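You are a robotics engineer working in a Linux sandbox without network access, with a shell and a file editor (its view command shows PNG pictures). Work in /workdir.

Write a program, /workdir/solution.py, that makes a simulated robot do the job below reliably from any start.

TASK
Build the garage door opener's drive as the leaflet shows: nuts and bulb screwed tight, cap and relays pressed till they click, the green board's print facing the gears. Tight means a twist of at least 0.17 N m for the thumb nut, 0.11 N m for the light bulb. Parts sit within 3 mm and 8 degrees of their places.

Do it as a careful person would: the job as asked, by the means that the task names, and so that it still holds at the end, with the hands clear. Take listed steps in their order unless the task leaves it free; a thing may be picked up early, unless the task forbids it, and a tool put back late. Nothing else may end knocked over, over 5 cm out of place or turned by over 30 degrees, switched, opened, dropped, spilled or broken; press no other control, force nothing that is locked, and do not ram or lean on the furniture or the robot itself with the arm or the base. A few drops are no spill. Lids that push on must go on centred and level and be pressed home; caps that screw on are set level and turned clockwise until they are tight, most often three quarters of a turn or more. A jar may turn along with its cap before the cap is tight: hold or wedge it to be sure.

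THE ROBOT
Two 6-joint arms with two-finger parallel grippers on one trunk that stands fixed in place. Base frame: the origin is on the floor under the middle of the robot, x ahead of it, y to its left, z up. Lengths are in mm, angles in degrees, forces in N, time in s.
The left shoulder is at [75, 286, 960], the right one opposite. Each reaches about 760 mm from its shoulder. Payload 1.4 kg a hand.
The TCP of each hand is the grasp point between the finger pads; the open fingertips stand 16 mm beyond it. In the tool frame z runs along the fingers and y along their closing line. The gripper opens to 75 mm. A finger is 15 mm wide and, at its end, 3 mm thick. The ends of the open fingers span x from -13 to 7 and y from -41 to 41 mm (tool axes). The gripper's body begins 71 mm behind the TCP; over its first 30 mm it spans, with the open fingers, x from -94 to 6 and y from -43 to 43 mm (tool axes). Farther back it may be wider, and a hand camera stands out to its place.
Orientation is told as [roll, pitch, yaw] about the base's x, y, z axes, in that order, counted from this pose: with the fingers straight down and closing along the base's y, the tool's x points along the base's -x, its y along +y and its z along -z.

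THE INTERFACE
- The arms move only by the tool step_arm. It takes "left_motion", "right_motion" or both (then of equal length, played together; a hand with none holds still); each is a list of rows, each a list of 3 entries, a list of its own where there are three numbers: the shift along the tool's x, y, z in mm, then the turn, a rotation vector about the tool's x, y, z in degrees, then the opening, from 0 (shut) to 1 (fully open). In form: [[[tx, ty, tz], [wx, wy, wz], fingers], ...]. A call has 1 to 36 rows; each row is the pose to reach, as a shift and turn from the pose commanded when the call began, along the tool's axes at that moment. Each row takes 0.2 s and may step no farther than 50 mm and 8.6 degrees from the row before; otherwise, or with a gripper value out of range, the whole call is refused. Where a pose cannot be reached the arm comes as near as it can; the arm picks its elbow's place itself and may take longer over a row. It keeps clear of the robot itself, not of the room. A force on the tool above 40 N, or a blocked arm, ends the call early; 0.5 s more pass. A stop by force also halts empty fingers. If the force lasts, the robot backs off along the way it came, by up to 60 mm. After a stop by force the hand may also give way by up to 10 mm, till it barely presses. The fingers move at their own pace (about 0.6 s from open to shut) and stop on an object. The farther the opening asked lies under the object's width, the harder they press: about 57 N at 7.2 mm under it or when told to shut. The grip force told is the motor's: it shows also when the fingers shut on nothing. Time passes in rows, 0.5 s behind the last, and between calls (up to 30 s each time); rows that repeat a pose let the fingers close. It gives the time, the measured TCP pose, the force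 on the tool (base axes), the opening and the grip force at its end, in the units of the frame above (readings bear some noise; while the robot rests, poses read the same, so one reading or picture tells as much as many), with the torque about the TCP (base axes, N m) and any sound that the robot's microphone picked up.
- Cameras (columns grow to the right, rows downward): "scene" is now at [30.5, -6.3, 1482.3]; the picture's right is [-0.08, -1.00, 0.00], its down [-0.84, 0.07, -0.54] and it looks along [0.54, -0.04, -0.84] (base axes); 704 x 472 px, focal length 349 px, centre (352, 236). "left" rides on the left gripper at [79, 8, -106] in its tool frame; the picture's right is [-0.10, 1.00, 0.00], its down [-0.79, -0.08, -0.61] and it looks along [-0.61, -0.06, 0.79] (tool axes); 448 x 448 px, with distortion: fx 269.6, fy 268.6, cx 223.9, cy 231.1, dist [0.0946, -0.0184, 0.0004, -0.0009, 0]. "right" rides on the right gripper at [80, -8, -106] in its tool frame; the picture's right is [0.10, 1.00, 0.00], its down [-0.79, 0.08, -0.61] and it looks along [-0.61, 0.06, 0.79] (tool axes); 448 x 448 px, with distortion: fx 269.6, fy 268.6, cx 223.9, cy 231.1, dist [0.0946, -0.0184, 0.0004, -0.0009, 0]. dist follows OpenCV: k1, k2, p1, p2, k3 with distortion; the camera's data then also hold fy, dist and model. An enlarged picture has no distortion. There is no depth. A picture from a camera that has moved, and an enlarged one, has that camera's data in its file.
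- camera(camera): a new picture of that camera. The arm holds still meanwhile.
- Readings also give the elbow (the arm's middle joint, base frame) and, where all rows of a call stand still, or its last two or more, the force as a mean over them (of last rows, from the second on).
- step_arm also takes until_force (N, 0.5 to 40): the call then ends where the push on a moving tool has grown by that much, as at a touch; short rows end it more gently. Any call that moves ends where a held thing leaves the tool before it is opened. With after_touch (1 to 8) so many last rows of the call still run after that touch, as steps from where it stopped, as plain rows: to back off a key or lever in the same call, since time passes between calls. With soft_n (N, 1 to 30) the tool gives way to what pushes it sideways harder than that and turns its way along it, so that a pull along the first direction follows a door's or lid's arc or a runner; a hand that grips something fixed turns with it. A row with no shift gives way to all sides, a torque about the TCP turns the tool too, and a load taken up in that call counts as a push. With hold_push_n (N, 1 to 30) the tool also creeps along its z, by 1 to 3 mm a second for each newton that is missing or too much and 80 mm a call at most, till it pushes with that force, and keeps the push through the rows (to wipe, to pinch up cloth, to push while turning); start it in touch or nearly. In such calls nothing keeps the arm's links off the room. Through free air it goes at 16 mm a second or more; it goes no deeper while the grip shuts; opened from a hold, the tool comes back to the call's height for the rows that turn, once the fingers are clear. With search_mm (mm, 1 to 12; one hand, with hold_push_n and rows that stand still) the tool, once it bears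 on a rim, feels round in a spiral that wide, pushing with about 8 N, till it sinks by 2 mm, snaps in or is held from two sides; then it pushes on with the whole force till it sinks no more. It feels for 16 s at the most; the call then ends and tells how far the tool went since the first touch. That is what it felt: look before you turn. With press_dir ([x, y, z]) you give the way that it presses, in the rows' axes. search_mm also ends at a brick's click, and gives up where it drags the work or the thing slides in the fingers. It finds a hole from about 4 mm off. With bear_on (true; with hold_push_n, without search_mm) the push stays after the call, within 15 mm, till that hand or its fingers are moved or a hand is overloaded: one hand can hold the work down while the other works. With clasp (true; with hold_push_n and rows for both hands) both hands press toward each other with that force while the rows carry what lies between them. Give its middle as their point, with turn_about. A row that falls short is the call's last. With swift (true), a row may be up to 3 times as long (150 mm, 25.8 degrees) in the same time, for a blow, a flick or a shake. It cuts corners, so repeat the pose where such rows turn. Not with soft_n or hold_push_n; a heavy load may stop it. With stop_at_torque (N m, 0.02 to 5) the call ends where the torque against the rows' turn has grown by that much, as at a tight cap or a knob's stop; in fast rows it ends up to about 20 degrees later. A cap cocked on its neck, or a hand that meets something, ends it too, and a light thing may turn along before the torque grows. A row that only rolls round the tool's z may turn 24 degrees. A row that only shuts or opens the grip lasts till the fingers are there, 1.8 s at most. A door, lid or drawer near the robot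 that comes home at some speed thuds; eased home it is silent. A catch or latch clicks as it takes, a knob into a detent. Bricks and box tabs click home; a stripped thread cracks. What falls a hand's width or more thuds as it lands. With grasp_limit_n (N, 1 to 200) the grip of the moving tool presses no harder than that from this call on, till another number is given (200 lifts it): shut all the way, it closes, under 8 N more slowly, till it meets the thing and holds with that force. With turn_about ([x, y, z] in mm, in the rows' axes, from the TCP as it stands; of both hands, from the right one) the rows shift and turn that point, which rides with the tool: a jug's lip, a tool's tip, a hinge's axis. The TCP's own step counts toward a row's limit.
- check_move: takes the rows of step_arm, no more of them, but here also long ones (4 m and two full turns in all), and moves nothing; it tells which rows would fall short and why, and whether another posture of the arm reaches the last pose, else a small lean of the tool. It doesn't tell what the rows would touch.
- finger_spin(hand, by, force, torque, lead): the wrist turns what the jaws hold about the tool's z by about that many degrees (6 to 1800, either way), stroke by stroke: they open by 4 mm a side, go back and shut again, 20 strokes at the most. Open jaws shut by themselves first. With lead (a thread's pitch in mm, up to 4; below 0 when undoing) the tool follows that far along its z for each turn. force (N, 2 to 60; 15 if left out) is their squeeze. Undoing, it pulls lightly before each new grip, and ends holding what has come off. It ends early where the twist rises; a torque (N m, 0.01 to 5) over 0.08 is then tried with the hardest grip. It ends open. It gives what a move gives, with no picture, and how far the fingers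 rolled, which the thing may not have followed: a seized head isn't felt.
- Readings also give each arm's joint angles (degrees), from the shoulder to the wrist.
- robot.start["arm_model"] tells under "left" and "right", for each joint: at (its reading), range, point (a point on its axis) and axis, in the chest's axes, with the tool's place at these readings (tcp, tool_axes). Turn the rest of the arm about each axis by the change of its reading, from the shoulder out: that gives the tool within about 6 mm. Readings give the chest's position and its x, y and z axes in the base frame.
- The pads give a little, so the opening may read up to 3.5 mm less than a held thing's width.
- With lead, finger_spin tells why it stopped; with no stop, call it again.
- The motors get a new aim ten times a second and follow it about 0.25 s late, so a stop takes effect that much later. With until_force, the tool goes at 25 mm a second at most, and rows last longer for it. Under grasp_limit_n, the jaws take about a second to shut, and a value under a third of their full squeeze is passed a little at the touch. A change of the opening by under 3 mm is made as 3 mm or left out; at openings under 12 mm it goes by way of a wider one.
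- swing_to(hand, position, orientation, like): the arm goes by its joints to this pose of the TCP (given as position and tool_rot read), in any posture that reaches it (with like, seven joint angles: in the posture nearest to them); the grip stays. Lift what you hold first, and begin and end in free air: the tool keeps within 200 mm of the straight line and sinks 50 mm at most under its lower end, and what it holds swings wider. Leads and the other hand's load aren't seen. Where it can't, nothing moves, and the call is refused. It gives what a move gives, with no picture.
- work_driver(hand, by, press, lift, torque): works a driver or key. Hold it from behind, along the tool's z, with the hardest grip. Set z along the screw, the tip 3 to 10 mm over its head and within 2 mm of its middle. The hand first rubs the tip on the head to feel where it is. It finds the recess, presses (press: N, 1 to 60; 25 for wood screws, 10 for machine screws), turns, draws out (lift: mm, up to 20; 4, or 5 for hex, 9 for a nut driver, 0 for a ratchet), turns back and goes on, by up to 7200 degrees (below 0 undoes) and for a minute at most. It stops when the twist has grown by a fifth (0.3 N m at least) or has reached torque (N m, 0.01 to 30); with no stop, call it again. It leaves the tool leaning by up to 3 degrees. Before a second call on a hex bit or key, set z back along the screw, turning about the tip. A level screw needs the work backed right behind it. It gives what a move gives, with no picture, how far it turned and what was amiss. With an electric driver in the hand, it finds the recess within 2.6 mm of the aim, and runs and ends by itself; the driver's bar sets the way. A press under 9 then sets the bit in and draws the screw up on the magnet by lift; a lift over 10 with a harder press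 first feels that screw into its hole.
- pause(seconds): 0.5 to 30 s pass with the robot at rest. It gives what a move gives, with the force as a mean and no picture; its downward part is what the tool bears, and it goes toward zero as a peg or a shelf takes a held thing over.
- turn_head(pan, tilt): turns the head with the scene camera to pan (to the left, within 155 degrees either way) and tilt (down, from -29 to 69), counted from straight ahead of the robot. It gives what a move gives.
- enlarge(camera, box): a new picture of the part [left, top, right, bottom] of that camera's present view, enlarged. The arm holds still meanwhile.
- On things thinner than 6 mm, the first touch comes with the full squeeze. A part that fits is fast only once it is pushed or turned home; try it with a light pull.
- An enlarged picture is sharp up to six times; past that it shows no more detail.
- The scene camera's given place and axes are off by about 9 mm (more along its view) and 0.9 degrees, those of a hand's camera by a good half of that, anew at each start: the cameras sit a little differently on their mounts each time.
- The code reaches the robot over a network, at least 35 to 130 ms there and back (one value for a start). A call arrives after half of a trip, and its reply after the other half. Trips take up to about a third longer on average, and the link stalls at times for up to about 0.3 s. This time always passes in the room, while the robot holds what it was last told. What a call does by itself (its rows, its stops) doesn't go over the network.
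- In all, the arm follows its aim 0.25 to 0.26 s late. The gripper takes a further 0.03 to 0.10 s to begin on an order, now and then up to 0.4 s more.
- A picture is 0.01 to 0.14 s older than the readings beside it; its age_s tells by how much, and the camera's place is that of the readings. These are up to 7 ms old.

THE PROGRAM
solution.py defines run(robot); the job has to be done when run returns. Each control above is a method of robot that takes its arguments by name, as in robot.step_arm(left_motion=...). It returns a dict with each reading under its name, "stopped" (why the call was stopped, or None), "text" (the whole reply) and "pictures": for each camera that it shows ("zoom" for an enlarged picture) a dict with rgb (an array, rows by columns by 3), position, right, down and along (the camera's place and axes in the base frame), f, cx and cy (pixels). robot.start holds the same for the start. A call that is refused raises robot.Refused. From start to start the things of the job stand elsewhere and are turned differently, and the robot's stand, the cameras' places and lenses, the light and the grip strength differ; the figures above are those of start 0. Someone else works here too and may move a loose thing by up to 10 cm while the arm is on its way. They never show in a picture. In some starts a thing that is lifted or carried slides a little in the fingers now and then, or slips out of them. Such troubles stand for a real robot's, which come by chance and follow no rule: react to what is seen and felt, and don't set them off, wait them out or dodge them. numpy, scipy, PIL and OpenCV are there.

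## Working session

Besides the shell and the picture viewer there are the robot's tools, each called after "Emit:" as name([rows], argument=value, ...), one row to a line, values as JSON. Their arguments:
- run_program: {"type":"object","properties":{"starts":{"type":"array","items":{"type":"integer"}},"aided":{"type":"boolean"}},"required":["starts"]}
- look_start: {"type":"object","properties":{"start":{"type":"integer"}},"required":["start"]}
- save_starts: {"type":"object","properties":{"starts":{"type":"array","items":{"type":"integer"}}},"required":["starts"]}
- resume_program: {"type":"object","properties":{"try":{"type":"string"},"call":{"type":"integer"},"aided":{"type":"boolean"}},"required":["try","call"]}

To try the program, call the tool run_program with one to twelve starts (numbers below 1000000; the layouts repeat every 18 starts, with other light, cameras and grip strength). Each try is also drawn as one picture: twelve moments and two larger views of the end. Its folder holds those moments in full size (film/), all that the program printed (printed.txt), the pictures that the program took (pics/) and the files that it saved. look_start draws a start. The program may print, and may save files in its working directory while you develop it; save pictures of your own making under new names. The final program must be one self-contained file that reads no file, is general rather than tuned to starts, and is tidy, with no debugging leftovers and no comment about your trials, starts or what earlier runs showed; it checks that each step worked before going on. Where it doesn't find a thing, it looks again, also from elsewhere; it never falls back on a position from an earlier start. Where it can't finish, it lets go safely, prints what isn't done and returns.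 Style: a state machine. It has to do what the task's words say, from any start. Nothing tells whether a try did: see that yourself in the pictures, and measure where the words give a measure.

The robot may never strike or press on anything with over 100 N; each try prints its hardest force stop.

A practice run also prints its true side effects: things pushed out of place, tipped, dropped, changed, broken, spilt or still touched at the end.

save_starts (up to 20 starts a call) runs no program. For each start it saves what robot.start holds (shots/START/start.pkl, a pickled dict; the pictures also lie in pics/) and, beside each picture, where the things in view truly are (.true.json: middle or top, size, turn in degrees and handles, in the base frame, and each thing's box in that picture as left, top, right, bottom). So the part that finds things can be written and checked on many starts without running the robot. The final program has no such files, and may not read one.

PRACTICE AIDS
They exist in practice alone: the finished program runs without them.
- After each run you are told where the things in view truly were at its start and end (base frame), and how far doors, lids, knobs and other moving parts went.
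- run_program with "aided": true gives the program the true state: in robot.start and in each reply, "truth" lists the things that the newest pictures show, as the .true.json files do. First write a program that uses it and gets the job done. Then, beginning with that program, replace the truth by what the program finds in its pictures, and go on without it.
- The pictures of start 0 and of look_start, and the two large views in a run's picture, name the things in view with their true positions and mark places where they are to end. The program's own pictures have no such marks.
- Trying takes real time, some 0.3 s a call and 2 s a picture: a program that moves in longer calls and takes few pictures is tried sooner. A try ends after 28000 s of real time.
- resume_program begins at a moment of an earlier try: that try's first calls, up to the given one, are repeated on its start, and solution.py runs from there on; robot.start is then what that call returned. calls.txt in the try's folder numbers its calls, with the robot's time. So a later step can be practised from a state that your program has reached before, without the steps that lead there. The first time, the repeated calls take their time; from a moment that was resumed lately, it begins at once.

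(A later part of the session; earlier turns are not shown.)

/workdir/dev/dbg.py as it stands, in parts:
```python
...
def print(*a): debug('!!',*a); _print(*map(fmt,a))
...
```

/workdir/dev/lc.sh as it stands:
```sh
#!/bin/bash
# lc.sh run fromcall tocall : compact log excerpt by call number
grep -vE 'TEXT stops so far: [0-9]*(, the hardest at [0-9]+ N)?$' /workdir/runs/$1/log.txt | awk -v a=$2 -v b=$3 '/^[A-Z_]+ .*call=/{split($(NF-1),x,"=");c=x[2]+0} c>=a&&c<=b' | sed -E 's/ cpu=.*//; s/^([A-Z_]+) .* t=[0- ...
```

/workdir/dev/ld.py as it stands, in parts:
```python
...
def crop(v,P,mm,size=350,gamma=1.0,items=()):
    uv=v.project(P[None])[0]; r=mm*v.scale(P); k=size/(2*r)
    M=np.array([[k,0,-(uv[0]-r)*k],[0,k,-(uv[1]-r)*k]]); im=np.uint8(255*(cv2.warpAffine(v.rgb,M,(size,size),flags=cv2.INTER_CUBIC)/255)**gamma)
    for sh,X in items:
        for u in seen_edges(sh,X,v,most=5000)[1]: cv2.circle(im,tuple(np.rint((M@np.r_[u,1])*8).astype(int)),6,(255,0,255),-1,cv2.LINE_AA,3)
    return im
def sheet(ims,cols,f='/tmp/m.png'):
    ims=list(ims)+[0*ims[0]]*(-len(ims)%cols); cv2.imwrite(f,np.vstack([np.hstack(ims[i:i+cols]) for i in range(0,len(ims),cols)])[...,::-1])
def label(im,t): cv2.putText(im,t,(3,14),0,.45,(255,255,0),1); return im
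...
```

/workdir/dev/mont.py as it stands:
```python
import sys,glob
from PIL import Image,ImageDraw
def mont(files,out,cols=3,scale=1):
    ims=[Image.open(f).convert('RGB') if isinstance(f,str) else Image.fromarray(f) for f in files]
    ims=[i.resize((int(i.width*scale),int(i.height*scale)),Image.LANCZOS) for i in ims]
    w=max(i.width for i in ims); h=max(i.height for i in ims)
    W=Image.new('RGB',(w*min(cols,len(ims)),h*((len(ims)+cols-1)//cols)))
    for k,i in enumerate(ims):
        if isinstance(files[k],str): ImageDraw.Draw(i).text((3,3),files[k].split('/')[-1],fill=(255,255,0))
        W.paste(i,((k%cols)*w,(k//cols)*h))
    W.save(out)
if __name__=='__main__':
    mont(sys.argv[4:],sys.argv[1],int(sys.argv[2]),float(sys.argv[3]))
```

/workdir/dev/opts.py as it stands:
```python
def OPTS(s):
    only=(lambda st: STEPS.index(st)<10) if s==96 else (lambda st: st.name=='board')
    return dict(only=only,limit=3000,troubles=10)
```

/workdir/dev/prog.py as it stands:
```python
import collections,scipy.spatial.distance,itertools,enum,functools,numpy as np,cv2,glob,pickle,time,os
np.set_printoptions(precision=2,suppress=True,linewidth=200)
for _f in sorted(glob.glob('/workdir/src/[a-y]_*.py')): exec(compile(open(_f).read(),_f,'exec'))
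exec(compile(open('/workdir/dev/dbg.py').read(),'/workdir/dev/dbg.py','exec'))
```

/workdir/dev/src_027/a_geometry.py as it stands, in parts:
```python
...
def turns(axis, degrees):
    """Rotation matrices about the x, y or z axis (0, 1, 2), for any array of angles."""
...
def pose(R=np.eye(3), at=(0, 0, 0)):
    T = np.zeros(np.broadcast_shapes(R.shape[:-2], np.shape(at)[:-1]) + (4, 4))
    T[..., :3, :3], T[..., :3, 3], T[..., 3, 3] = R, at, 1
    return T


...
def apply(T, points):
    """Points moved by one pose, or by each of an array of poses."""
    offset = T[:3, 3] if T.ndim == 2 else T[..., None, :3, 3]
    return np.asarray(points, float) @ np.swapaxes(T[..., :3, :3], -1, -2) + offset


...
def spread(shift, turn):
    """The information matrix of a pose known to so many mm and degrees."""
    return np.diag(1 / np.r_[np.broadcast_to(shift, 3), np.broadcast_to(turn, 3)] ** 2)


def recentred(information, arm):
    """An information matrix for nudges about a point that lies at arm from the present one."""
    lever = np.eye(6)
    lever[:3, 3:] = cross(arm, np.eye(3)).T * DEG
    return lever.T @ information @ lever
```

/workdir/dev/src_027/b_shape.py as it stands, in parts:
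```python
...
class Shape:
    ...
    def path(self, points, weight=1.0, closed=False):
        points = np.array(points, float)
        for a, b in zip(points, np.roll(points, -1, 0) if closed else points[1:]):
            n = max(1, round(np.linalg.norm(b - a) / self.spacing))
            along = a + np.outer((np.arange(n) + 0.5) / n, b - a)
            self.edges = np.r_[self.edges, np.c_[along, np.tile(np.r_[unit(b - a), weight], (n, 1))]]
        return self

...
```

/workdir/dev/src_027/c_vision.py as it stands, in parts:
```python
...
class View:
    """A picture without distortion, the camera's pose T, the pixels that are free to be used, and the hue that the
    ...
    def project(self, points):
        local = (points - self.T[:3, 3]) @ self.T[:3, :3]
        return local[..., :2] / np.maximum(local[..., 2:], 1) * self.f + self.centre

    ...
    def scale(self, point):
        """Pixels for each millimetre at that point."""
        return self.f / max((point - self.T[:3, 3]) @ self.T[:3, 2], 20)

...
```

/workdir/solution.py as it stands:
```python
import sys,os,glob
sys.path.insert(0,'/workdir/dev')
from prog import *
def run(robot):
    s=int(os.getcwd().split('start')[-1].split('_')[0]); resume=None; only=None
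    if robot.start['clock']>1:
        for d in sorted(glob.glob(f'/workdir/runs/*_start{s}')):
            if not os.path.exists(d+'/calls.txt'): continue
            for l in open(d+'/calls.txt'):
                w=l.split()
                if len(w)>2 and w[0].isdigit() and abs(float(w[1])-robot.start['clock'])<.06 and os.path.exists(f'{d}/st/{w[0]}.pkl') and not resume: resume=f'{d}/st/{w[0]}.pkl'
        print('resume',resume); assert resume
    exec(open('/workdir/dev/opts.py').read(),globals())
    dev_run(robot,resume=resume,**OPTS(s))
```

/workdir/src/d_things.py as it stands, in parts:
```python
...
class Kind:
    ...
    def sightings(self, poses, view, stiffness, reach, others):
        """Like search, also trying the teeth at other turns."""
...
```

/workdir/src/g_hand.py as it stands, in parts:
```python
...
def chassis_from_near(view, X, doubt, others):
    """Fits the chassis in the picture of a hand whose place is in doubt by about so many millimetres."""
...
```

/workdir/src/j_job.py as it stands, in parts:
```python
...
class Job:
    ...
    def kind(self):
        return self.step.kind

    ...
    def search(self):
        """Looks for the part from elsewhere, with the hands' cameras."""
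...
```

```bash
cd /workdir; for s in 73 88 104; do dev/lc.sh 028_start$s 60 999 | grep -E "^(VERIFY|INSPECT|HANDOVER|STUDY)" | cut -c1-420; done; grep -E "screwing|stroke|!!|verify" runs/028_start96/log.txt | tail -75 | awk '{if($1=="stroke")printf "%s%s ",substr($3,1,1),$4; else print "\n" $0}'; cd dev; python build.py /workdir/solution.py; cp -r ../src src_029; wc ../solution.py
```

```text
INSPECT@70 | #12 sight r 0.87 180 [-0.8 1.5 0.4] turn 0.30 | righted 0.01 [0.41 0.34 0.19 0.19] | seat cost 1010.97 0.00 held [33.7 0.8 49.5] [-0.87 0.00 -0.49] 
HANDOVER@71 | #13 sight r 0.84 178 [-0.2 1.1 -0.1] turn 0.80 | righted 0.01 [0.52 0.40 0.33 0.32] | #14 sight l 0.69 238 [2.8 -0.2 0.9] turn 2.30 | #15 sight l 0.67 242 [-0.1 1.6 0.2] turn 0.60 | reached [-0.84 -0.19 -0.40] | closed 0.40 1.60 [-0.72 0.02 -0.37] 
INSPECT@88 | #16 sight l 0.82 181 [-0.7 -1.9 -0.4] turn 2.10 | righted 0.00 [0.47 0.32 0.23 0.46] | seat cost 9.50 0.00 held [21.3 -0.8 59.8] [-0.68 0.00 -0.73] 
VERIFY@107 | chassis 0.74 1061.10 [-0.00 -0.02 -0.00 0.00 0.00 0.00] | righted 0.60 [0.69 0.10 0.42 0.14] | righted 0.59 [0.67 0.10 0.39 0.15] | mark 0.59 1.00 | verify 0.70 [-0.19 0.38 -0.06] [0.2 -0.1 1.2] 
INSPECT@64 | #12 sight r 0.69 286 [1.1 -0.2 -0.3] turn 0.50 | righted 0.88 [0.76 0.22 0.50 0.23] | mark 0.88 1.00 | seat cost 1001.00 0.00 held [25.5 -0.5 48.5] [-0.57 0.01 -0.82] 
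HANDOVER@65 | #13 sight r 0.74 289 [0.14 -0.06 -0.02] turn 0.40 | righted 0.89 [0.62 0.17 0.45 0.19] | mark 0.89 1.00 | #14 sight l 0.59 292 [-3.3 1.5 0.2] turn 1.30 | #15 sight l 0.62 276 [0.19 0.01 0.73] turn 0.60 | reached [0.82 0.60 -0.33] | closed 58.90 60.00 [1.1 0.8 -0.3] | lag r [0.1 -1.2 0.4 0.0 0.1 0.0] 
INSPECT@82 | #16 sight l 0.77 238 [1.8 1.8 -0.2] turn 4.20 | righted 0.00 [0.27 0.20 0.29 0.24] | seat cost 1016.82 0.00 held [8.7 0.2 -4.5] [-0.59 0.03 0.80] 
HANDOVER@83 | #17 sight l 0.82 240 [-0.5 2.3 -0.3] turn 0.70 | righted 0.00 [0.07 0.06 0.07 0.06] | #18 sight r 0.60 195 [5.9 8.6 -3.4] turn 1.60 | #19 sight r 0.55 182 [0.4 -0.6 1.8] turn 1.40 | reached [0.2 1.4 0.8] | closed 0.90 1.60 [0.2 -1.4 1.1] 
INSPECT@100 | #20 sight r 0.82 180 [-2.3 -7.5 2.7] turn 2.30 | righted 0.05 [0.04 0.09 0.09 0.05] | seat cost 1008.88 0.00 held [28.3 0.1 41.3] [-0.54 0.00 -0.84] 
HANDOVER@101 | #21 sight r 0.77 161 [-0.97 -0.43 0.35] turn 0.20 | righted 0.05 [0.07 0.10 0.07 0.06] | #22 sight l 0.75 256 [-4.0 1.2 -2.9] turn 2.70 | #23 sight l 0.75 252 [-0.05 0.26 0.69] turn 0.20 | reached [0.18 0.57 0.65] | closed 58.90 60.00 [-0.2 0.0 1.1] 
INSPECT@118 | #24 sight l 0.77 293 [0.44 -0.27 -0.95] turn 0.80 | righted 0.81 [0.86 0.16 0.56 0.21] | mark 0.81 1.00 | seat cost 1009.07 0.00 held [-53.3 -0.1 -0.3] [0.99 -0.00 0.16] 
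HANDOVER@119 | #25 sight l 0.63 293 [0.12 -0.22 -0.27] turn 1.20 | righted 0.83 [0.76 0.15 0.46 0.21] | mark 0.83 1.00 | #26 sight r 0.81 177 [-0.4 -3.1 -6.5] turn 1.90 | #27 sight r 0.82 180 [1.0 0.4 -0.2] turn 0.20 | reached [-0.04 0.33 0.34] | closed 58.90 60.00 [0.03 0.26 0.44] 
INSPECT@137 | #28 sight r 0.84 178 [0.21 -0.15 -0.59] turn 0.10 | righted 0.54 [0.13 0.16 0.01 0.07] | mark -0.54 -0.69 | seat cost 1009.82 0.00 held [13.0 -0.0 3.7] [-0.94 -0.00 0.34] 
HANDOVER@138 | #29 sight r 0.84 177 [-0.06 0.36 0.17] turn 0.20 | righted 0.54 [-0.06 -0.04 0.02 0.01] | mark -0.54 -0.80 | #30 sight l 0.66 289 [-0.4 -1.0 1.2] turn 0.70 | #31 sight l 0.70 297 [0.7 0.4 -1.2] turn 1.20 | reached [-0.05 0.07 0.88] | closed 58.90 60.00 [-0.48 -0.19 0.60] 
INSPECT@155 | #32 sight l 0.71 295 [-0.7 -1.7 1.2] turn 1.20 | righted 0.92 [0.70 0.21 0.51 0.19] | mark 0.92 1.00 | seat cost 1.10 0.00 held [25.6 -0.0 47.3] [-0.59 0.01 -0.81] 
VERIFY@171 | chassis 0.78 1067.25 [-0.01 -0.01 -0.00 0.00 -0.00 0.00] | righted 0.56 [0.49 0.07 0.19 0.13] | righted 0.54 [0.49 0.06 0.23 0.14] | mark 0.54 1.00 | verify 0.72 [-0.89 0.37 -0.22] [0.8 -0.2 1.7] 
INSPECT@70 | #12 sight r 0.71 272 [0.36 -0.41 0.31] turn 0.30 | righted 0.86 [0.67 0.18 0.45 0.20] | mark 0.86 1.00 | seat cost 1000.76 0.00 held [22.9 -0.5 48.0] [-0.51 0.01 -0.86] 
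HANDOVER@71 | #13 sight r 0.71 279 [-0.12 0.32 0.09] turn 0.60 | righted 0.86 [0.63 0.17 0.45 0.18] | mark 0.86 1.00 | #14 sight l 0.74 183 [-1.8 -2.3 -1.4] turn 0.30 | #15 sight l 0.74 182 [0.51 0.20 0.89] turn 1.50 | reached [0.2 -0.3 1.0] | closed 59.00 60.00 [1.1 -0.2 2.1] 
INSPECT@87 | #16 sight l 0.75 167 [-0.2 -0.6 -1.5] turn 1.70 | righted 0.70 [0.06 0.05 0.01 0.03] | mark -0.70 -0.80 | seat cost 1007.95 0.00 held [14.2 -0.2 6.3] [-0.99 -0.00 0.15] 
HANDOVER@88 | #17 sight l 0.86 165 [-0.03 0.52 -0.25] turn 1.40 | righted 0.68 [0.04 0.05 0.01 0.05] | mark -0.68 -0.80 | #18 sight r 0.71 272 [-1.1 -0.4 -3.1] turn 1.00 | #19 sight r 0.71 264 [0.24 0.04 0.53] turn 0.40 | reached [-0.8 -1.5 0.1] | closed 58.80 60.00 [-0.50 -0.18 0.16] 
INSPECT@105 | #20 sight r 0.79 293 [-1.9 2.5 4.1] turn 7.50 | righted 0.01 [0.31 0.48 0.47 0.43] | seat cost 1017.74 0.00 held [31.0 4.0 -27.9] [-0.54 -0.01 0.84] 
HANDOVER@106 | #21 sight r 0.74 296 [-0.3 -3.3 -3.2] turn 1.40 | righted 0.01 [0.27 0.27 0.31 0.27] | #22 sight l 0.38 205 [-6.6 -1.4 8.4] turn 1.60 | #23 sight l 0.46 219 [1.6 5.9 3.3] turn 0.50 | reached [1.4 -0.6 -0.9] | closed 0.80 1.60 [1.2 -0.2 1.1] 
INSPECT@122 | #24 sight l 0.75 182 [4.5 1.5 -4.5] turn 2.60 | righted 0.05 [0.13 0.12 0.06 0.24] | seat cost 13.61 0.00 held [44.1 0.6 17.5] [-0.86 -0.01 -0.50] 
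VERIFY@156 | chassis 0.76 1078.00 [0.00 -0.01 -0.00 0.00 0.00 -0.00] | righted 0.63 [0.86 0.09 0.32 0.20] | righted 0.63 [0.86 0.12 0.43 0.15] | mark 0.63 1.00 | verify 0.71 [-0.65 -0.10 0.12] [0.5 0.1 1.4] 

   verify 0.88 [0.15 -0.30 0.58] [0.32 0.58 0.28]

   verify 0.73 [1.7 -1.4 1.0] [0.8 0.9 2.4]

   !! limit gear: the part is no longer where it was

   verify 0.74 [0.16 -0.14 0.18] [0.15 0.18 0.32]

   verify 0.61 [1.1 -0.3 0.8] [1.1 0.8 0.1]

   verify 0.87 [-1.8 -0.6 -0.3] [0.4 -0.4 2.6]

   verify 0.91 [-0.8 -1.8 -0.6] [0.6 -0.6 2.2]

   verify 0.92 [-0.25 -0.16 -0.32] [0.30 -0.32 0.24]

   verify 0.91 [0.12 -0.10 0.67] [0.15 0.67 0.05]

   verify 0.60 [0.0 -0.1 7.5] [0.1 7.5 0.9]

   screwing left [480.0 345.0] 30.00 7.50
F19 F19 F19 F19 F19 F19 F19 F19 F19 F19 
   verify 0.67 [0.2 0.1 3.0] [0.3 3.0 0.6]

   screwing left [480.0 345.0] 30.00 2.95
F19 F19 F19 F19 F19 F19 T2 T2 
   verify 0.67 [0.01 0.08 0.01] [0.13 0.01 0.48]

   verify 0.52 [0.0 -0.1 6.8] [0.1 6.8 0.6]

   screwing right [180.0 60.0] 35.00 6.81
F17 F17 F17 F17 F17 F17 F17 F17 F17 F17 
   verify 0.59 [-0.1 -0.1 3.6] [0.2 3.6 0.5]

   screwing right [180.0 60.0] 35.00 3.63
F17 F17 F17 F17 F17 F17 F17 F17 T5 T1 
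   verify 0.60 [0.13 -0.20 0.16] [0.21 0.16 0.87]

   !! the drive is built
2724 lines; over 120: 0 max 120
  2723  17230 140703 ../solution.py
```

Emit:
run_program(starts=[120,121,122,123,124,125,126,127,128,129])

```text
start 120: the program ran to its end; ended at 1742 s after 1060 calls; force stops 0; side effects: none; picture: runs/029_start120/film.png
truly, at the start (base frame, mm): opener chassis middle [508.0, -90.0, 788.0], turned -85.0 degrees; flanged bushing middle [554.0, 131.0, 760.0], turned -86.0 degrees; flanged bushing middle [467.0, 240.0, 760.0], turned -108.0 degrees; drive shaft middle [614.0, 287.0, 804.0], turned -90.0 degrees; drive gear middle [398.0, 279.0, 763.0], turned -85.0 degrees; limit gear middle [524.0, 364.0, 751.0], turned -156.0 degrees; long spacer middle [614.0, 215.0, 787.0], turned -90.0 degrees; long spacer middle [614.0, 143.0, 787.0], turned -90.0 degrees; bearing plate middle [530.0, 255.0, 763.0], turned -90.0 degrees; chain sprocket middle [439.0, -450.0, 760.0], turned 175.0 degrees; start capacitor middle [695.0, -376.0, 775.0], turned -62.0 degrees; logic board middle [610.0, -355.0, 780.0], turned -90.0 degrees; thumb nut middle [548.0, -453.0, 759.0], turned -135.0 degrees; thumb nut middle [561.0, -404.0, 759.0], turned 134.0 degrees; shaft cap middle [451.0, -273.0, 759.0], turned -139.0 degrees; motor relay middle [452.0, -318.0, 762.0], turned -94.0 degrees
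truly, at the end (base frame, mm): opener chassis middle [508.0, -90.0, 788.0], turned -85.0 degrees; flanged bushing middle [499.0, -46.0, 761.0], turned -98.0 degrees; flanged bushing middle [499.0, -46.0, 818.0], turned -147.0 degrees; drive shaft middle [499.0, -46.0, 801.0], turned -144.0 degrees; drive gear middle [499.0, -46.0, 794.0], turned -63.0 degrees; limit gear middle [453.0, -50.0, 791.0], turned 168.0 degrees; long spacer middle [495.0, -3.0, 782.0], turned -114.0 degrees; long spacer middle [503.0, -90.0, 782.0], turned -39.0 degrees; bearing plate middle [500.0, -46.0, 819.0], turned -85.0 degrees; chain sprocket middle [499.0, -46.0, 835.0], turned 179.0 degrees; start capacitor middle [459.0, -121.0, 782.0], turned -91.0 degrees; logic board middle [573.0, -59.0, 775.0], turned -85.0 degrees; thumb nut middle [503.0, -90.0, 829.0], turned 156.0 degrees; thumb nut middle [495.0, -2.0, 829.0], turned 169.0 degrees; shaft cap middle [499.0, -46.0, 851.0], turned -134.0 degrees; motor relay middle [463.0, -167.0, 771.0], turned -85.0 degrees
the drive is built

start 121: the program ran to its end; ended at 2051 s after 1118 calls; force stops 0; side effects: none; picture: runs/029_start121/film.png
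truly, at the start (base frame, mm): opener chassis middle [514.0, 71.0, 788.0], turned -86.0 degrees; flanged bushing middle [367.0, 268.0, 748.0], turned -167.0 degrees; flanged bushing middle [438.0, 466.0, 760.0], turned 124.0 degrees; drive shaft middle [614.0, 437.0, 804.0], turned -90.0 degrees; drive gear middle [397.0, 389.0, 762.0], turned 17.0 degrees; limit gear middle [577.0, 503.0, 751.0], turned 9.0 degrees; long spacer middle [614.0, 293.0, 787.0], turned -90.0 degrees; bearing plate middle [530.0, 405.0, 763.0], turned -90.0 degrees; chain sprocket middle [441.0, -219.0, 760.0], turned 0.0 degrees; start capacitor middle [705.0, -171.0, 757.0], turned -90.0 degrees; logic board middle [610.0, -205.0, 780.0], turned -90.0 degrees; thumb nut middle [461.0, -327.0, 752.0], turned 0.0 degrees; thumb nut middle [401.0, -90.0, 750.0], turned 170.0 degrees; shaft cap middle [520.0, -161.0, 759.0], turned 112.0 degrees; motor relay middle [439.0, -176.0, 762.0], turned -118.0 degrees; motor relay middle [489.0, -247.0, 762.0], turned -118.0 degrees
truly, at the end (base frame, mm): opener chassis middle [514.0, 72.0, 788.0], turned -86.0 degrees; flanged bushing middle [506.0, 117.0, 818.0], turned -40.0 degrees; flanged bushing middle [506.0, 116.0, 761.0], turned 39.0 degrees; drive gear middle [506.0, 116.0, 794.0], turned -180.0 degrees; limit gear middle [460.0, 113.0, 791.0], turned 22.0 degrees; long spacer middle [510.0, 72.0, 782.0], turned -55.0 degrees; long spacer middle [502.0, 160.0, 782.0], turned -132.0 degrees; bearing plate middle [505.0, 116.0, 819.0], turned -86.0 degrees; chain sprocket middle [506.0, 117.0, 835.0], turned -31.0 degrees; start capacitor middle [464.0, 42.0, 782.0], turned -137.0 degrees; logic board middle [580.0, 102.0,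 775.0], turned -86.0 degrees; thumb nut middle [509.0, 72.0, 829.0], turned 47.0 degrees; thumb nut middle [503.0, 160.0, 829.0], turned -105.0 degrees; shaft cap middle [506.0, 116.0, 851.0], turned 55.0 degrees; motor relay middle [468.0, -4.0, 771.0], turned -86.0 degrees; motor relay middle [470.0, -38.0, 771.0], turned -86.0 degrees
second thumb nut: the right arm has fallen short
the drive is built

start 122: the program ran to its end; ended at 2240 s after 1283 calls; force stops 0; side effects: none; picture: runs/029_start122/film.png
truly, at the start (base frame, mm): opener chassis middle [525.0, 59.0, 788.0], turned -87.0 degrees; flanged bushing middle [414.0, 295.0, 760.0], turned 131.0 degrees; flanged bushing middle [427.0, 410.0, 760.0], turned 168.0 degrees; drive shaft middle [613.0, 436.0, 804.0], turned -92.0 degrees; drive gear middle [502.0, 299.0, 766.0], turned 73.0 degrees; limit gear middle [469.0, 501.0, 751.0], turned 129.0 degrees; long spacer middle [611.0, 364.0, 787.0], turned -92.0 degrees; long spacer middle [609.0, 292.0, 787.0], turned -92.0 degrees; bearing plate middle [529.0, 406.0, 763.0], turned -92.0 degrees; chain sprocket middle [417.0, -262.0, 760.0], turned 93.0 degrees; start capacitor middle [700.0, -214.0, 758.0], turned 88.0 degrees; logic board middle [610.0, -205.0, 780.0], turned -90.0 degrees; thumb nut middle [533.0, -293.0, 759.0], turned -151.0 degrees; thumb nut middle [458.0, -326.0, 750.0], turned 165.0 degrees; shaft cap middle [500.0, -102.0, 759.0], turned 19.0 degrees; motor relay middle [565.0, -187.0, 762.0], turned -97.0 degrees
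truly, at the end (base frame, mm): opener chassis middle [525.0, 59.0, 788.0], turned -87.0 degrees; flanged bushing middle [517.0, 104.0, 761.0], turned 74.0 degrees; flanged bushing middle [517.0, 104.0, 818.0], turned 140.0 degrees; drive shaft middle [517.0, 104.0, 801.0], turned -178.0 degrees; drive gear middle [517.0, 104.0, 794.0], turned 36.0 degrees; limit gear middle [471.0, 102.0, 791.0], turned 36.0 degrees; long spacer middle [520.0, 60.0, 782.0], turned -89.0 degrees; long spacer middle [515.0, 148.0, 782.0], turned -119.0 degrees; bearing plate middle [517.0, 105.0, 819.0], turned 93.0 degrees; chain sprocket middle [517.0, 104.0, 835.0], turned 175.0 degrees; start capacitor middle [474.0, 31.0, 782.0], turned 105.0 degrees; logic board middle [591.0, 88.0, 775.0], turned -87.0 degrees; thumb nut middle [519.0, 60.0, 829.0], turned 152.0 degrees; thumb nut middle [515.0, 148.0, 829.0], turned -90.0 degrees; shaft cap middle [517.0, 104.0, 851.0], turned 126.0 degrees; motor relay middle [478.0, -49.0, 771.0], turned -87.0 degrees
the drive is built

start 123: the program ran to its end; ended at 2188 s after 1326 calls; force stops 0; side effects: none; picture: runs/029_start123/film.png
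truly, at the start (base frame, mm): opener chassis middle [533.0, -45.0, 788.0], turned -90.0 degrees; flanged bushing middle [425.0, 109.0, 748.0], turned -61.0 degrees; flanged bushing middle [504.0, 410.0, 748.0], turned 168.0 degrees; drive shaft middle [614.0, 337.0, 804.0], turned -90.0 degrees; drive gear middle [530.0, 199.0, 766.0], turned -90.0 degrees; limit gear middle [479.0, 351.0, 763.0], turned 34.0 degrees; long spacer middle [614.0, 193.0, 787.0], turned -90.0 degrees; bearing plate middle [530.0, 305.0, 763.0], turned -90.0 degrees; chain sprocket middle [405.0, -240.0, 758.0], turned -26.0 degrees; start capacitor middle [640.0, -229.0, 786.0], turned 177.0 degrees; logic board middle [610.0, -305.0, 780.0], turned -90.0 degrees; thumb nut middle [395.0, -321.0, 752.0], turned 93.0 degrees; thumb nut middle [468.0, -326.0, 759.0], turned 89.0 degrees; shaft cap middle [448.0, -398.0, 759.0], turned 95.0 degrees; motor relay middle [470.0, -227.0, 762.0], turned 65.0 degrees; motor relay middle [478.0, -285.0, 762.0], turned 65.0 degrees
truly, at the end (base frame, mm): opener chassis middle [532.0, -45.0, 788.0], turned -90.0 degrees; flanged bushing middle [527.0, 0.0, 818.0], turned -104.0 degrees; flanged bushing middle [527.0, 0.0, 761.0], turned 158.0 degrees; drive gear middle [527.0, 0.0, 794.0], turned -5.0 degrees; limit gear middle [481.0, 0.0, 791.0], turned 42.0 degrees; long spacer middle [527.0, 44.0, 782.0], turned -119.0 degrees; long spacer middle [528.0, -44.0, 782.0], turned -59.0 degrees; bearing plate middle [527.0, 0.0, 819.0], turned 90.0 degrees; chain sprocket middle [527.0, 1.0, 835.0], turned 55.0 degrees; start capacitor middle [481.0, -72.0, 782.0], turned 133.0 degrees; logic board middle [600.0, -20.0, 775.0], turned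 -90.0 degrees; thumb nut middle [527.0, -44.0, 829.0], turned 133.0 degrees; thumb nut middle [527.0, 44.0, 829.0], turned 43.0 degrees; shaft cap middle [527.0, 0.0, 851.0], turned 51.0 degrees; motor relay middle [481.0, -151.0, 771.0], turned -90.0 degrees; motor relay middle [481.0, -117.0, 771.0], turned -90.0 degrees
lower bushing: the left arm was stopped: stopped in row 8 (left hand): the held thing left the tool; the commanded pose is now the measured one
plate: the left arm was stopped: stopped in row 14 (left hand): the held thing left the tool; the commanded pose is now the measured one
the drive is built

start 124: the program ran to its end; ended at 1972 s after 1187 calls; force stops 0; side effects: none; picture: runs/029_start124/film.png
truly, at the start (base frame, mm): opener chassis middle [503.0, -22.0, 788.0], turned -121.0 degrees; flanged bushing middle [374.0, 195.0, 760.0], turned 5.0 degrees; flanged bushing middle [513.0, 413.0, 748.0], turned -3.0 degrees; drive shaft middle [564.0, 337.0, 804.0], turned -90.0 degrees; drive gear middle [448.0, 191.0, 766.0], turned 97.0 degrees; limit gear middle [418.0, 384.0, 759.0], turned -153.0 degrees; long spacer middle [564.0, 265.0, 787.0], turned -90.0 degrees; long spacer middle [564.0, 193.0, 787.0], turned -90.0 degrees; bearing plate middle [480.0, 305.0, 763.0], turned -90.0 degrees; chain sprocket middle [419.0, -400.0, 760.0], turned 30.0 degrees; start capacitor middle [620.0, -332.0, 775.0], turned -4.0 degrees; logic board middle [560.0, -305.0, 780.0], turned -90.0 degrees; thumb nut middle [401.0, -273.0, 759.0], turned 176.0 degrees; thumb nut middle [414.0, -323.0, 759.0], turned -141.0 degrees; shaft cap middle [519.0, -201.0, 759.0], turned 100.0 degrees; motor relay middle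 [484.0, -357.0, 762.0], turned -102.0 degrees
truly, at the end (base frame, mm): opener chassis middle [503.0, -22.0, 788.0], turned -121.0 degrees; flanged bushing middle [522.0, 20.0, 818.0], turned -101.0 degrees; flanged bushing middle [522.0, 20.0, 761.0], turned -32.0 degrees; drive shaft middle [522.0, 20.0, 801.0], turned -105.0 degrees; drive gear middle [522.0, 19.0, 794.0], turned 112.0 degrees; limit gear middle [481.0, 43.0, 791.0], turned 173.0 degrees; long spacer middle [544.0, 57.0, 782.0], turned -76.0 degrees; long spacer middle [499.0, -18.0, 782.0], turned -31.0 degrees; bearing plate middle [521.0, 19.0, 819.0], turned 59.0 degrees; chain sprocket middle [522.0, 20.0, 835.0], turned 68.0 degrees; start capacitor middle [445.0, -17.0, 782.0], turned -51.0 degrees; logic board middle [573.0, -35.0, 775.0], turned -121.0 degrees; thumb nut middle [544.0, 58.0, 829.0], turned 148.0 degrees; thumb nut middle [499.0, -18.0, 829.0], turned -151.0 degrees; shaft cap middle [522.0, 20.0, 851.0], turned 99.0 degrees; motor relay middle [421.0, -57.0, 771.0], turned -121.0 degrees
the drive is built

start 125: the program ran to its end; ended at 2021 s after 1168 calls; force stops 0; side effects: none; picture: runs/029_start125/film.png
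truly, at the start (base frame, mm): opener chassis middle [498.0, 41.0, 788.0], turned -98.0 degrees; flanged bushing middle [401.0, 235.0, 760.0], turned -87.0 degrees; flanged bushing middle [521.0, 459.0, 748.0], turned -1.0 degrees; drive shaft middle [562.0, 386.0, 804.0], turned -87.0 degrees; drive gear middle [484.0, 244.0, 766.0], turned -87.0 degrees; limit gear middle [414.0, 380.0, 763.0], turned -162.0 degrees; long spacer middle [565.0, 314.0, 787.0], turned -87.0 degrees; long spacer middle [568.0, 242.0, 787.0], turned -87.0 degrees; bearing plate middle [480.0, 350.0, 763.0], turned -87.0 degrees; chain sprocket middle [369.0, -297.0, 758.0], turned -14.0 degrees; logic board middle [573.0, -265.0, 780.0], turned -89.0 degrees; thumb nut middle [375.0, -166.0, 759.0], turned -84.0 degrees; thumb nut middle [461.0, -288.0, 759.0], turned 144.0 degrees; shaft cap middle [337.0, -225.0, 747.0], turned -81.0 degrees; motor relay middle [456.0, -126.0, 753.0], turned 100.0 degrees; motor relay middle [523.0, -364.0, 762.0], turned -106.0 degrees
truly, at the end (base frame, mm): opener chassis middle [498.0, 41.0, 788.0], turned -98.0 degrees; flanged bushing middle [499.0, 86.0, 761.0], turned -6.0 degrees; flanged bushing middle [499.0, 85.0, 818.0], turned -53.0 degrees; drive shaft middle [499.0, 86.0, 801.0], turned 166.0 degrees; drive gear middle [499.0, 85.0, 794.0], turned -44.0 degrees; limit gear middle [453.0, 93.0, 791.0], turned -115.0 degrees; long spacer middle [493.0, 42.0, 782.0], turned -36.0 degrees; long spacer middle [506.0, 129.0, 782.0], turned -126.0 degrees; bearing plate middle [498.0, 85.0, 819.0], turned -98.0 degrees; chain sprocket middle [499.0, 86.0, 835.0], turned 18.0 degrees; start capacitor middle [443.0, 23.0, 782.0],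 turned -134.0 degrees; logic board middle [569.0, 56.0, 775.0], turned -98.0 degrees; thumb nut middle [506.0, 129.0, 829.0], turned 179.0 degrees; thumb nut middle [493.0, 42.0, 829.0], turned 96.0 degrees; shaft cap middle [499.0, 86.0, 851.0], turned -108.0 degrees; motor relay middle [436.0, -23.0, 771.0], turned -98.0 degrees
the drive is built

start 126: the program ran to its end; ended at 2134 s after 1328 calls; force stops 0; side effects: none; picture: runs/029_start126/film.png
truly, at the start (base frame, mm): opener chassis middle [517.0, -11.0, 788.0], turned -117.0 degrees; flanged bushing middle [370.0, 202.0, 760.0], turned 38.0 degrees; flanged bushing middle [385.0, 343.0, 760.0], turned 45.0 degrees; drive shaft middle [564.0, 337.0, 804.0], turned -90.0 degrees; drive gear middle [444.0, 180.0, 766.0], turned 90.0 degrees; limit gear middle [363.0, 400.0, 751.0], turned 9.0 degrees; long spacer middle [564.0, 265.0, 787.0], turned -90.0 degrees; long spacer middle [564.0, 193.0, 787.0], turned -90.0 degrees; bearing plate middle [480.0, 305.0, 763.0], turned -90.0 degrees; chain sprocket middle [351.0, -423.0, 755.0], turned -4.0 degrees; start capacitor middle [592.0, -226.0, 786.0], turned -142.0 degrees; logic board middle [557.0, -317.0, 780.0], turned -94.0 degrees; thumb nut middle [392.0, -328.0, 759.0], turned 97.0 degrees; thumb nut middle [482.0, -254.0, 759.0], turned 25.0 degrees; shaft cap middle [578.0, -418.0, 759.0], turned 18.0 degrees; motor relay middle [364.0, -280.0, 762.0], turned -168.0 degrees
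truly, at the end (base frame, mm): opener chassis middle [517.0, -10.0, 788.0], turned -116.0 degrees; flanged bushing middle [532.0, 32.0, 818.0], turned 48.0 degrees; flanged bushing middle [532.0, 33.0, 761.0], turned 64.0 degrees; drive shaft middle [532.0, 33.0, 801.0], turned -115.0 degrees; drive gear middle [532.0, 32.0, 794.0], turned 93.0 degrees; limit gear middle [491.0, 53.0, 791.0], turned 51.0 degrees; long spacer middle [513.0, -7.0, 782.0], turned -46.0 degrees; long spacer middle [552.0, 72.0, 782.0], turned -70.0 degrees; bearing plate middle [532.0, 32.0, 819.0], turned -117.0 degrees; chain sprocket middle [532.0, 33.0, 835.0], turned 107.0 degrees; start capacitor middle [459.0, -10.0, 782.0], turned 118.0 degrees; logic board middle [589.0, -18.0, 775.0], turned -116.0 degrees; thumb nut middle [513.0, -7.0, 829.0], turned 46.0 degrees; thumb nut middle [552.0, 72.0, 829.0], turned -10.0 degrees; shaft cap middle [532.0, 33.0, 851.0], turned 128.0 degrees; motor relay middle [438.0, -52.0, 771.0], turned -116.0 degrees
the drive is built

start 127: the program ran to its end; ended at 2023 s after 1169 calls; force stops 0; side effects: none; picture: runs/029_start127/film.png
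truly, at the start (base frame, mm): opener chassis middle [485.0, 142.0, 788.0], turned -86.0 degrees; flanged bushing middle [424.0, 328.0, 760.0], turned -88.0 degrees; flanged bushing middle [349.0, 367.0, 748.0], turned -70.0 degrees; drive shaft middle [587.0, 478.0, 804.0], turned -88.0 degrees; drive gear middle [508.0, 337.0, 766.0], turned -88.0 degrees; limit gear middle [398.0, 518.0, 759.0], turned 0.0 degrees; long spacer middle [589.0, 406.0, 787.0], turned -88.0 degrees; long spacer middle [592.0, 334.0, 787.0], turned -88.0 degrees; bearing plate middle [504.0, 443.0, 763.0], turned -88.0 degrees; chain sprocket middle [376.0, -199.0, 760.0], turned -67.0 degrees; start capacitor middle [543.0, -3.0, 765.0], turned -32.0 degrees; logic board middle [560.0, -155.0, 780.0], turned -90.0 degrees; thumb nut middle [607.0, -273.0, 750.0], turned -169.0 degrees; thumb nut middle [389.0, -122.0, 759.0], turned 94.0 degrees; shaft cap middle [488.0, -196.0, 759.0], turned 71.0 degrees; motor relay middle [441.0, -141.0, 762.0], turned -146.0 degrees
truly, at the end (base frame, mm): opener chassis middle [485.0, 142.0, 788.0], turned -86.0 degrees; flanged bushing middle [476.0, 187.0, 761.0], turned -175.0 degrees; flanged bushing middle [476.0, 186.0, 818.0], turned -163.0 degrees; drive shaft middle [476.0, 186.0, 801.0], turned -173.0 degrees; drive gear middle [477.0, 186.0, 794.0], turned -86.0 degrees; limit gear middle [430.0, 183.0, 791.0], turned 167.0 degrees; long spacer middle [479.0, 142.0, 782.0], turned -134.0 degrees; long spacer middle [473.0, 230.0, 782.0], turned -99.0 degrees; bearing plate middle [476.0, 186.0, 819.0], turned -86.0 degrees; chain sprocket middle [476.0, 187.0, 835.0], turned 0.0 degrees; start capacitor middle [435.0, 112.0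, 782.0], turned -46.0 degrees; logic board middle [551.0, 172.0, 775.0], turned -86.0 degrees; thumb nut middle [480.0, 142.0, 829.0], turned 133.0 degrees; thumb nut middle [473.0, 230.0, 829.0], turned 26.0 degrees; shaft cap middle [476.0, 186.0, 851.0], turned 95.0 degrees; motor relay middle [441.0, 32.0, 771.0], turned -85.0 degrees
cap: the part is no longer where it was
the drive is built

start 128: the program ran to its end; ended at 2070 s after 1164 calls; force stops 0; side effects: none; picture: runs/029_start128/film.png
truly, at the start (base frame, mm): opener chassis middle [536.0, -65.0, 788.0], turned -92.0 degrees; flanged bushing middle [386.0, 163.0, 748.0], turned 28.0 degrees; flanged bushing middle [501.0, 249.0, 760.0], turned 134.0 degrees; drive shaft middle [634.0, 285.0, 804.0], turned -92.0 degrees; drive gear middle [545.0, 150.0, 766.0], turned -92.0 degrees; limit gear middle [493.0, 350.0, 751.0], turned 42.0 degrees; long spacer middle [631.0, 213.0, 787.0], turned -92.0 degrees; long spacer middle [629.0, 141.0, 787.0], turned -92.0 degrees; bearing plate middle [549.0, 256.0, 763.0], turned -92.0 degrees; chain sprocket middle [479.0, -440.0, 760.0], turned 99.0 degrees; start capacitor middle [673.0, -313.0, 775.0], turned -120.0 degrees; thumb nut middle [458.0, -232.0, 752.0], turned 2.0 degrees; thumb nut middle [416.0, -309.0, 759.0], turned -26.0 degrees; shaft cap middle [547.0, -202.0, 747.0], turned 180.0 degrees; motor relay middle [543.0, -449.0, 762.0], turned -91.0 degrees; light bulb middle [614.0, -433.0, 789.0], turned -90.0 degrees
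truly, at the end (base frame, mm): opener chassis middle [536.0, -65.0, 788.0], turned -92.0 degrees; flanged bushing middle [532.0, -20.0, 818.0], turned -122.0 degrees; drive shaft middle [532.0, -20.0, 801.0], turned -143.0 degrees; drive gear middle [532.0, -20.0, 794.0], turned -81.0 degrees; limit gear middle [486.0, -18.0, 791.0], turned -79.0 degrees; long spacer middle [534.0, 24.0, 782.0], turned -125.0 degrees; long spacer middle [531.0, -64.0, 782.0], turned -66.0 degrees; bearing plate middle [532.0, -19.0, 819.0], turned -92.0 degrees; chain sprocket middle [531.0, -20.0, 835.0], turned 171.0 degrees; start capacitor middle [483.0, -89.0, 782.0], turned -136.0 degrees; logic board middle [604.0, -43.0, 775.0], turned -92.0 degrees; thumb nut middle [531.0, -64.0, 829.0], turned -157.0 degrees; thumb nut middle [534.0, 24.0, 829.0], turned -36.0 degrees; shaft cap middle [532.0, -20.0, 851.0], turned -75.0 degrees; motor relay middle [479.0, -169.0, 771.0], turned -90.0 degrees; motor relay middle [481.0, -135.0, 771.0], turned -90.0 degrees
lower bushing: the part is not where it seemed to be
the drive is built

start 129: the program ran to its end; ended at 1835 s after 1119 calls; force stops 0; side effects: none; picture: runs/029_start129/film.png
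truly, at the start (base frame, mm): opener chassis middle [540.0, -20.0, 788.0], turned -90.0 degrees; flanged bushing middle [434.0, 173.0, 760.0], turned 24.0 degrees; flanged bushing middle [522.0, 401.0, 748.0], turned 74.0 degrees; drive shaft middle [610.0, 328.0, 804.0], turned -86.0 degrees; drive gear middle [536.0, 184.0, 766.0], turned -86.0 degrees; limit gear middle [427.0, 234.0, 763.0], turned -132.0 degrees; long spacer middle [615.0, 256.0, 787.0], turned -86.0 degrees; long spacer middle [620.0, 184.0, 787.0], turned -86.0 degrees; bearing plate middle [528.0, 290.0, 763.0], turned -86.0 degrees; chain sprocket middle [398.0, -407.0, 755.0], turned -135.0 degrees; start capacitor middle [589.0, -212.0, 786.0], turned 153.0 degrees; logic board middle [610.0, -305.0, 780.0], turned -90.0 degrees; thumb nut middle [446.0, -233.0, 759.0], turned -90.0 degrees; thumb nut middle [475.0, -311.0, 759.0], turned 146.0 degrees; shaft cap middle [491.0, -358.0, 759.0], turned -170.0 degrees; motor relay middle [394.0, -275.0, 756.0], turned 165.0 degrees
truly, at the end (base frame, mm): opener chassis middle [540.0, -20.0, 788.0], turned -90.0 degrees; flanged bushing middle [534.0, 26.0, 818.0], turned 10.0 degrees; flanged bushing middle [534.0, 25.0, 761.0], turned 45.0 degrees; drive shaft middle [534.0, 25.0, 801.0], turned -131.0 degrees; drive gear middle [534.0, 25.0, 794.0], turned -34.0 degrees; limit gear middle [488.0, 25.0, 791.0], turned 133.0 degrees; long spacer middle [535.0, 69.0, 782.0], turned -85.0 degrees; long spacer middle [535.0, -19.0, 782.0], turned -56.0 degrees; bearing plate middle [534.0, 26.0, 819.0], turned -90.0 degrees; chain sprocket middle [534.0, 26.0, 835.0], turned -170.0 degrees; start capacitor middle [488.0, -46.0,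 782.0], turned 140.0 degrees; logic board middle [608.0, 5.0, 775.0], turned -90.0 degrees; thumb nut middle [535.0, -19.0, 829.0], turned -137.0 degrees; thumb nut middle [535.0, 69.0, 829.0], turned 103.0 degrees; shaft cap middle [534.0, 25.0, 851.0], turned 175.0 degrees; motor relay middle [488.0, -126.0, 771.0], turned -90.0 degrees
first relay: the part is not to be seen in the fingers
first relay: the part is not to be seen in the fingers
first relay: the part is not to be seen in the fingers
first relay: the part has been put down to be taken anew
the drive is built
```

```bash
cd /workdir; ls runs/029_start120 runs/029_start120/film; python - <<'E'
from PIL import Image
import glob
for f in sorted(glob.glob('/workdir/runs/029_start120/film/*'))[-3:]: print(f,Image.open(f).size if f.endswith(('png','jpg')) else '')
print(Image.open('/workdir/runs/029_start120/film.png').size)
E
ls runs/029_start120/pics | sort -n | tail -6; grep -il "bulb" runs/029_start120/* 2>/dev/null
```

```text
runs/029_start120:
calls.txt
film
film.png
pics
printed.txt
solution.py

runs/029_start120/film:
00_0s.png
01_54s.png
02_105s.png
03_178s.png
04_278s.png
05_439s.png
06_603s.png
07_788s.png
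08_973s.png
09_1198s.png
10_1475s.png
11_1742s.png
/workdir/runs/029_start120/film/09_1198s.png (640, 400)
/workdir/runs/029_start120/film/10_1475s.png (640, 400)
/workdir/runs/029_start120/film/11_1742s.png (640, 400)
(1280, 1000)
1120_zoom.json
1120_zoom.png
1123_zoom.json
1123_zoom.png
1124_zoom.json
1124_zoom.png
runs/029_start120/solution.py
```

View /workdir/runs/029_start129/film.png

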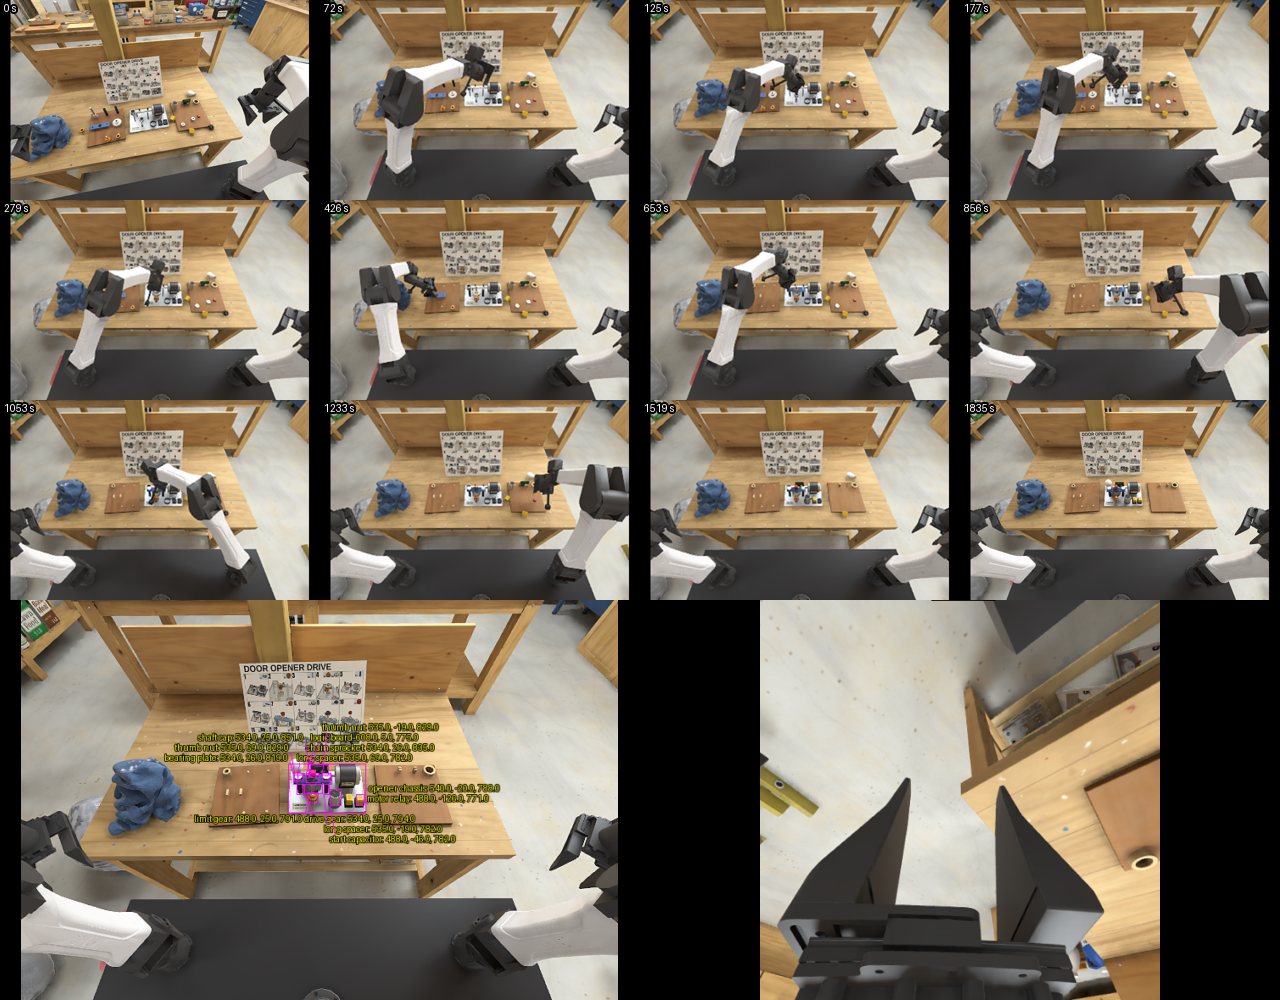

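```bash
cd /workdir/dev; export OMP_NUM_THREADS=1; cat > /tmp/e.py <<'E'
from ld import *
np.set_printoptions(precision=1,suppress=True,linewidth=200)
ch={120:(508,-90,-85),121:(514,72,-86),122:(525,59,-87),123:(532,-45,-90),124:(503,-22,-121),125:(498,41,-98),126:(517,-10,-116),127:(485,142,-86),128:(536,-65,-92),129:(540,-20,-90)}
def load(f,steady):
    p=json.load(open(f)); p['rgb']=np.array(Image.open(f[:-5]+'.png').convert('RGB')); return View(p,steady)
A,B=[],[]
for s,(x,y,yaw) in ch.items():
    P=sorted(glob.glob(f'/workdir/runs/029_start{s}/pics/*_zoom.json'),key=lambda p:int(os.path.basename(p).split('_')[0]))
    X0=pose(turns(2,yaw),(x,y,740))
    # last head picture of the chassis with the hands away
    best=None
    for f in [p for p in P if json.load(open(p))['position'][2]>1400][::-1][:14]:
        v=load(f,True); c=apply(X0,(0,0,30)); uv=v.project(c[None])[0]
        if abs(uv/np.array(v.free.shape[::-1])-.5).max()>.12 or v.scale(c)<1.4: continue
        m=search(CHASSIS,[X0],v,spread(15,2),30*v.scale(c))[0]
        if best is None or m.count*m.score>best[0]*1.04: best=(m.count*m.score,v,m.X)
        if best and f!=P[-1] and len(A)<0: break
    _,v,X=best; A.append(label(crop(v,apply(X,(10,0,35)),140,380,.85),str(s)))
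    # the bulb, in the last two hand pictures
    w,z=load(P[-2],False),load(P[-1],False)
    others=[(st.kind.shape,X0@st.seat) for st in STEPS]
    m=chassis_from_near(w,X0,20.0,others)
    seat=m.X@STEPS[-1].seat; mid=apply(seat,BULB.middle)
    k=BULB.sightings([seat],z,recentred(spread((.5,.5,4),.5),seat[:3,3]-mid),8*z.scale(mid),[(CHASSIS,m.X)]+[(st.kind.shape,m.X@st.seat) for st in STEPS[:-1]])[0]
    print(s,'chassis',round(m.score,2),'bulb',round(k.score,2),(inv(seat)@k.X)[:3,3]); B.append(label(crop(z,mid,60,300,.9),str(s)))
sheet(A,5,'/tmp/m.png'); sheet(B,5,'/tmp/n.png')
E
PYTHONPATH=$PYTHONPATH:. python /tmp/e.py; cd ..; for s in 120 121 122 123 124 125 126 127 128 129; do echo -n "$s: "; tail -16 runs/029_start$s/calls.txt | awk '{printf "%s ",$4}'; echo; done; cmp solution.py runs/029_start129/solution.py && echo same
```

```text
120 chassis 0.59 bulb 0.65 [ 0.5  0.1 -0.3]
121 chassis 0.65 bulb 0.24 [-3.4 -3.8 -7.6]
122 chassis 0.63 bulb 0.69 [-0.  -0.5  0.6]
123 chassis 0.68 bulb 0.7 [-0.2 -0.3  0.5]
124 chassis 0.57 bulb 0.52 [0.4 0.4 5.5]
125 chassis 0.53 bulb 0.66 [-0.1 -1.1  1. ]
126 chassis 0.5 bulb 0.6 [-3.1 -1.4  0.4]
127 chassis 0.7 bulb 0.61 [ 0.3 -0.6  1.9]
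128 chassis 0.63 bulb 0.72 [ 0.1  0.1 -0.3]
129 chassis 0.59 bulb 0.69 [ 1.6 -0.2 -0.1]
120: step_arm step_arm step_arm step_arm swing_to step_arm step_arm step_arm step_arm enlarge enlarge step_arm step_arm enlarge enlarge step_arm 
121: step_arm step_arm step_arm swing_to step_arm step_arm step_arm step_arm swing_to step_arm step_arm step_arm step_arm enlarge enlarge step_arm 
122: step_arm step_arm step_arm step_arm swing_to step_arm step_arm step_arm step_arm enlarge enlarge step_arm step_arm enlarge enlarge step_arm 
123: step_arm step_arm step_arm step_arm swing_to step_arm step_arm step_arm step_arm enlarge enlarge step_arm step_arm enlarge enlarge step_arm 
124: step_arm step_arm step_arm step_arm swing_to step_arm step_arm step_arm step_arm enlarge enlarge step_arm step_arm enlarge enlarge step_arm 
125: step_arm step_arm step_arm step_arm swing_to step_arm step_arm step_arm step_arm enlarge enlarge step_arm step_arm enlarge enlarge step_arm 
126: step_arm step_arm step_arm step_arm swing_to step_arm step_arm step_arm step_arm enlarge enlarge step_arm step_arm enlarge enlarge step_arm 
127: step_arm step_arm step_arm swing_to step_arm step_arm step_arm step_arm swing_to step_arm step_arm step_arm step_arm enlarge enlarge step_arm 
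128: step_arm step_arm step_arm swing_to step_arm step_arm step_arm step_arm step_arm enlarge enlarge step_arm step_arm enlarge enlarge step_arm 
129: step_arm step_arm step_arm step_arm swing_to step_arm step_arm step_arm step_arm enlarge enlarge step_arm step_arm enlarge enlarge step_arm 
same
```

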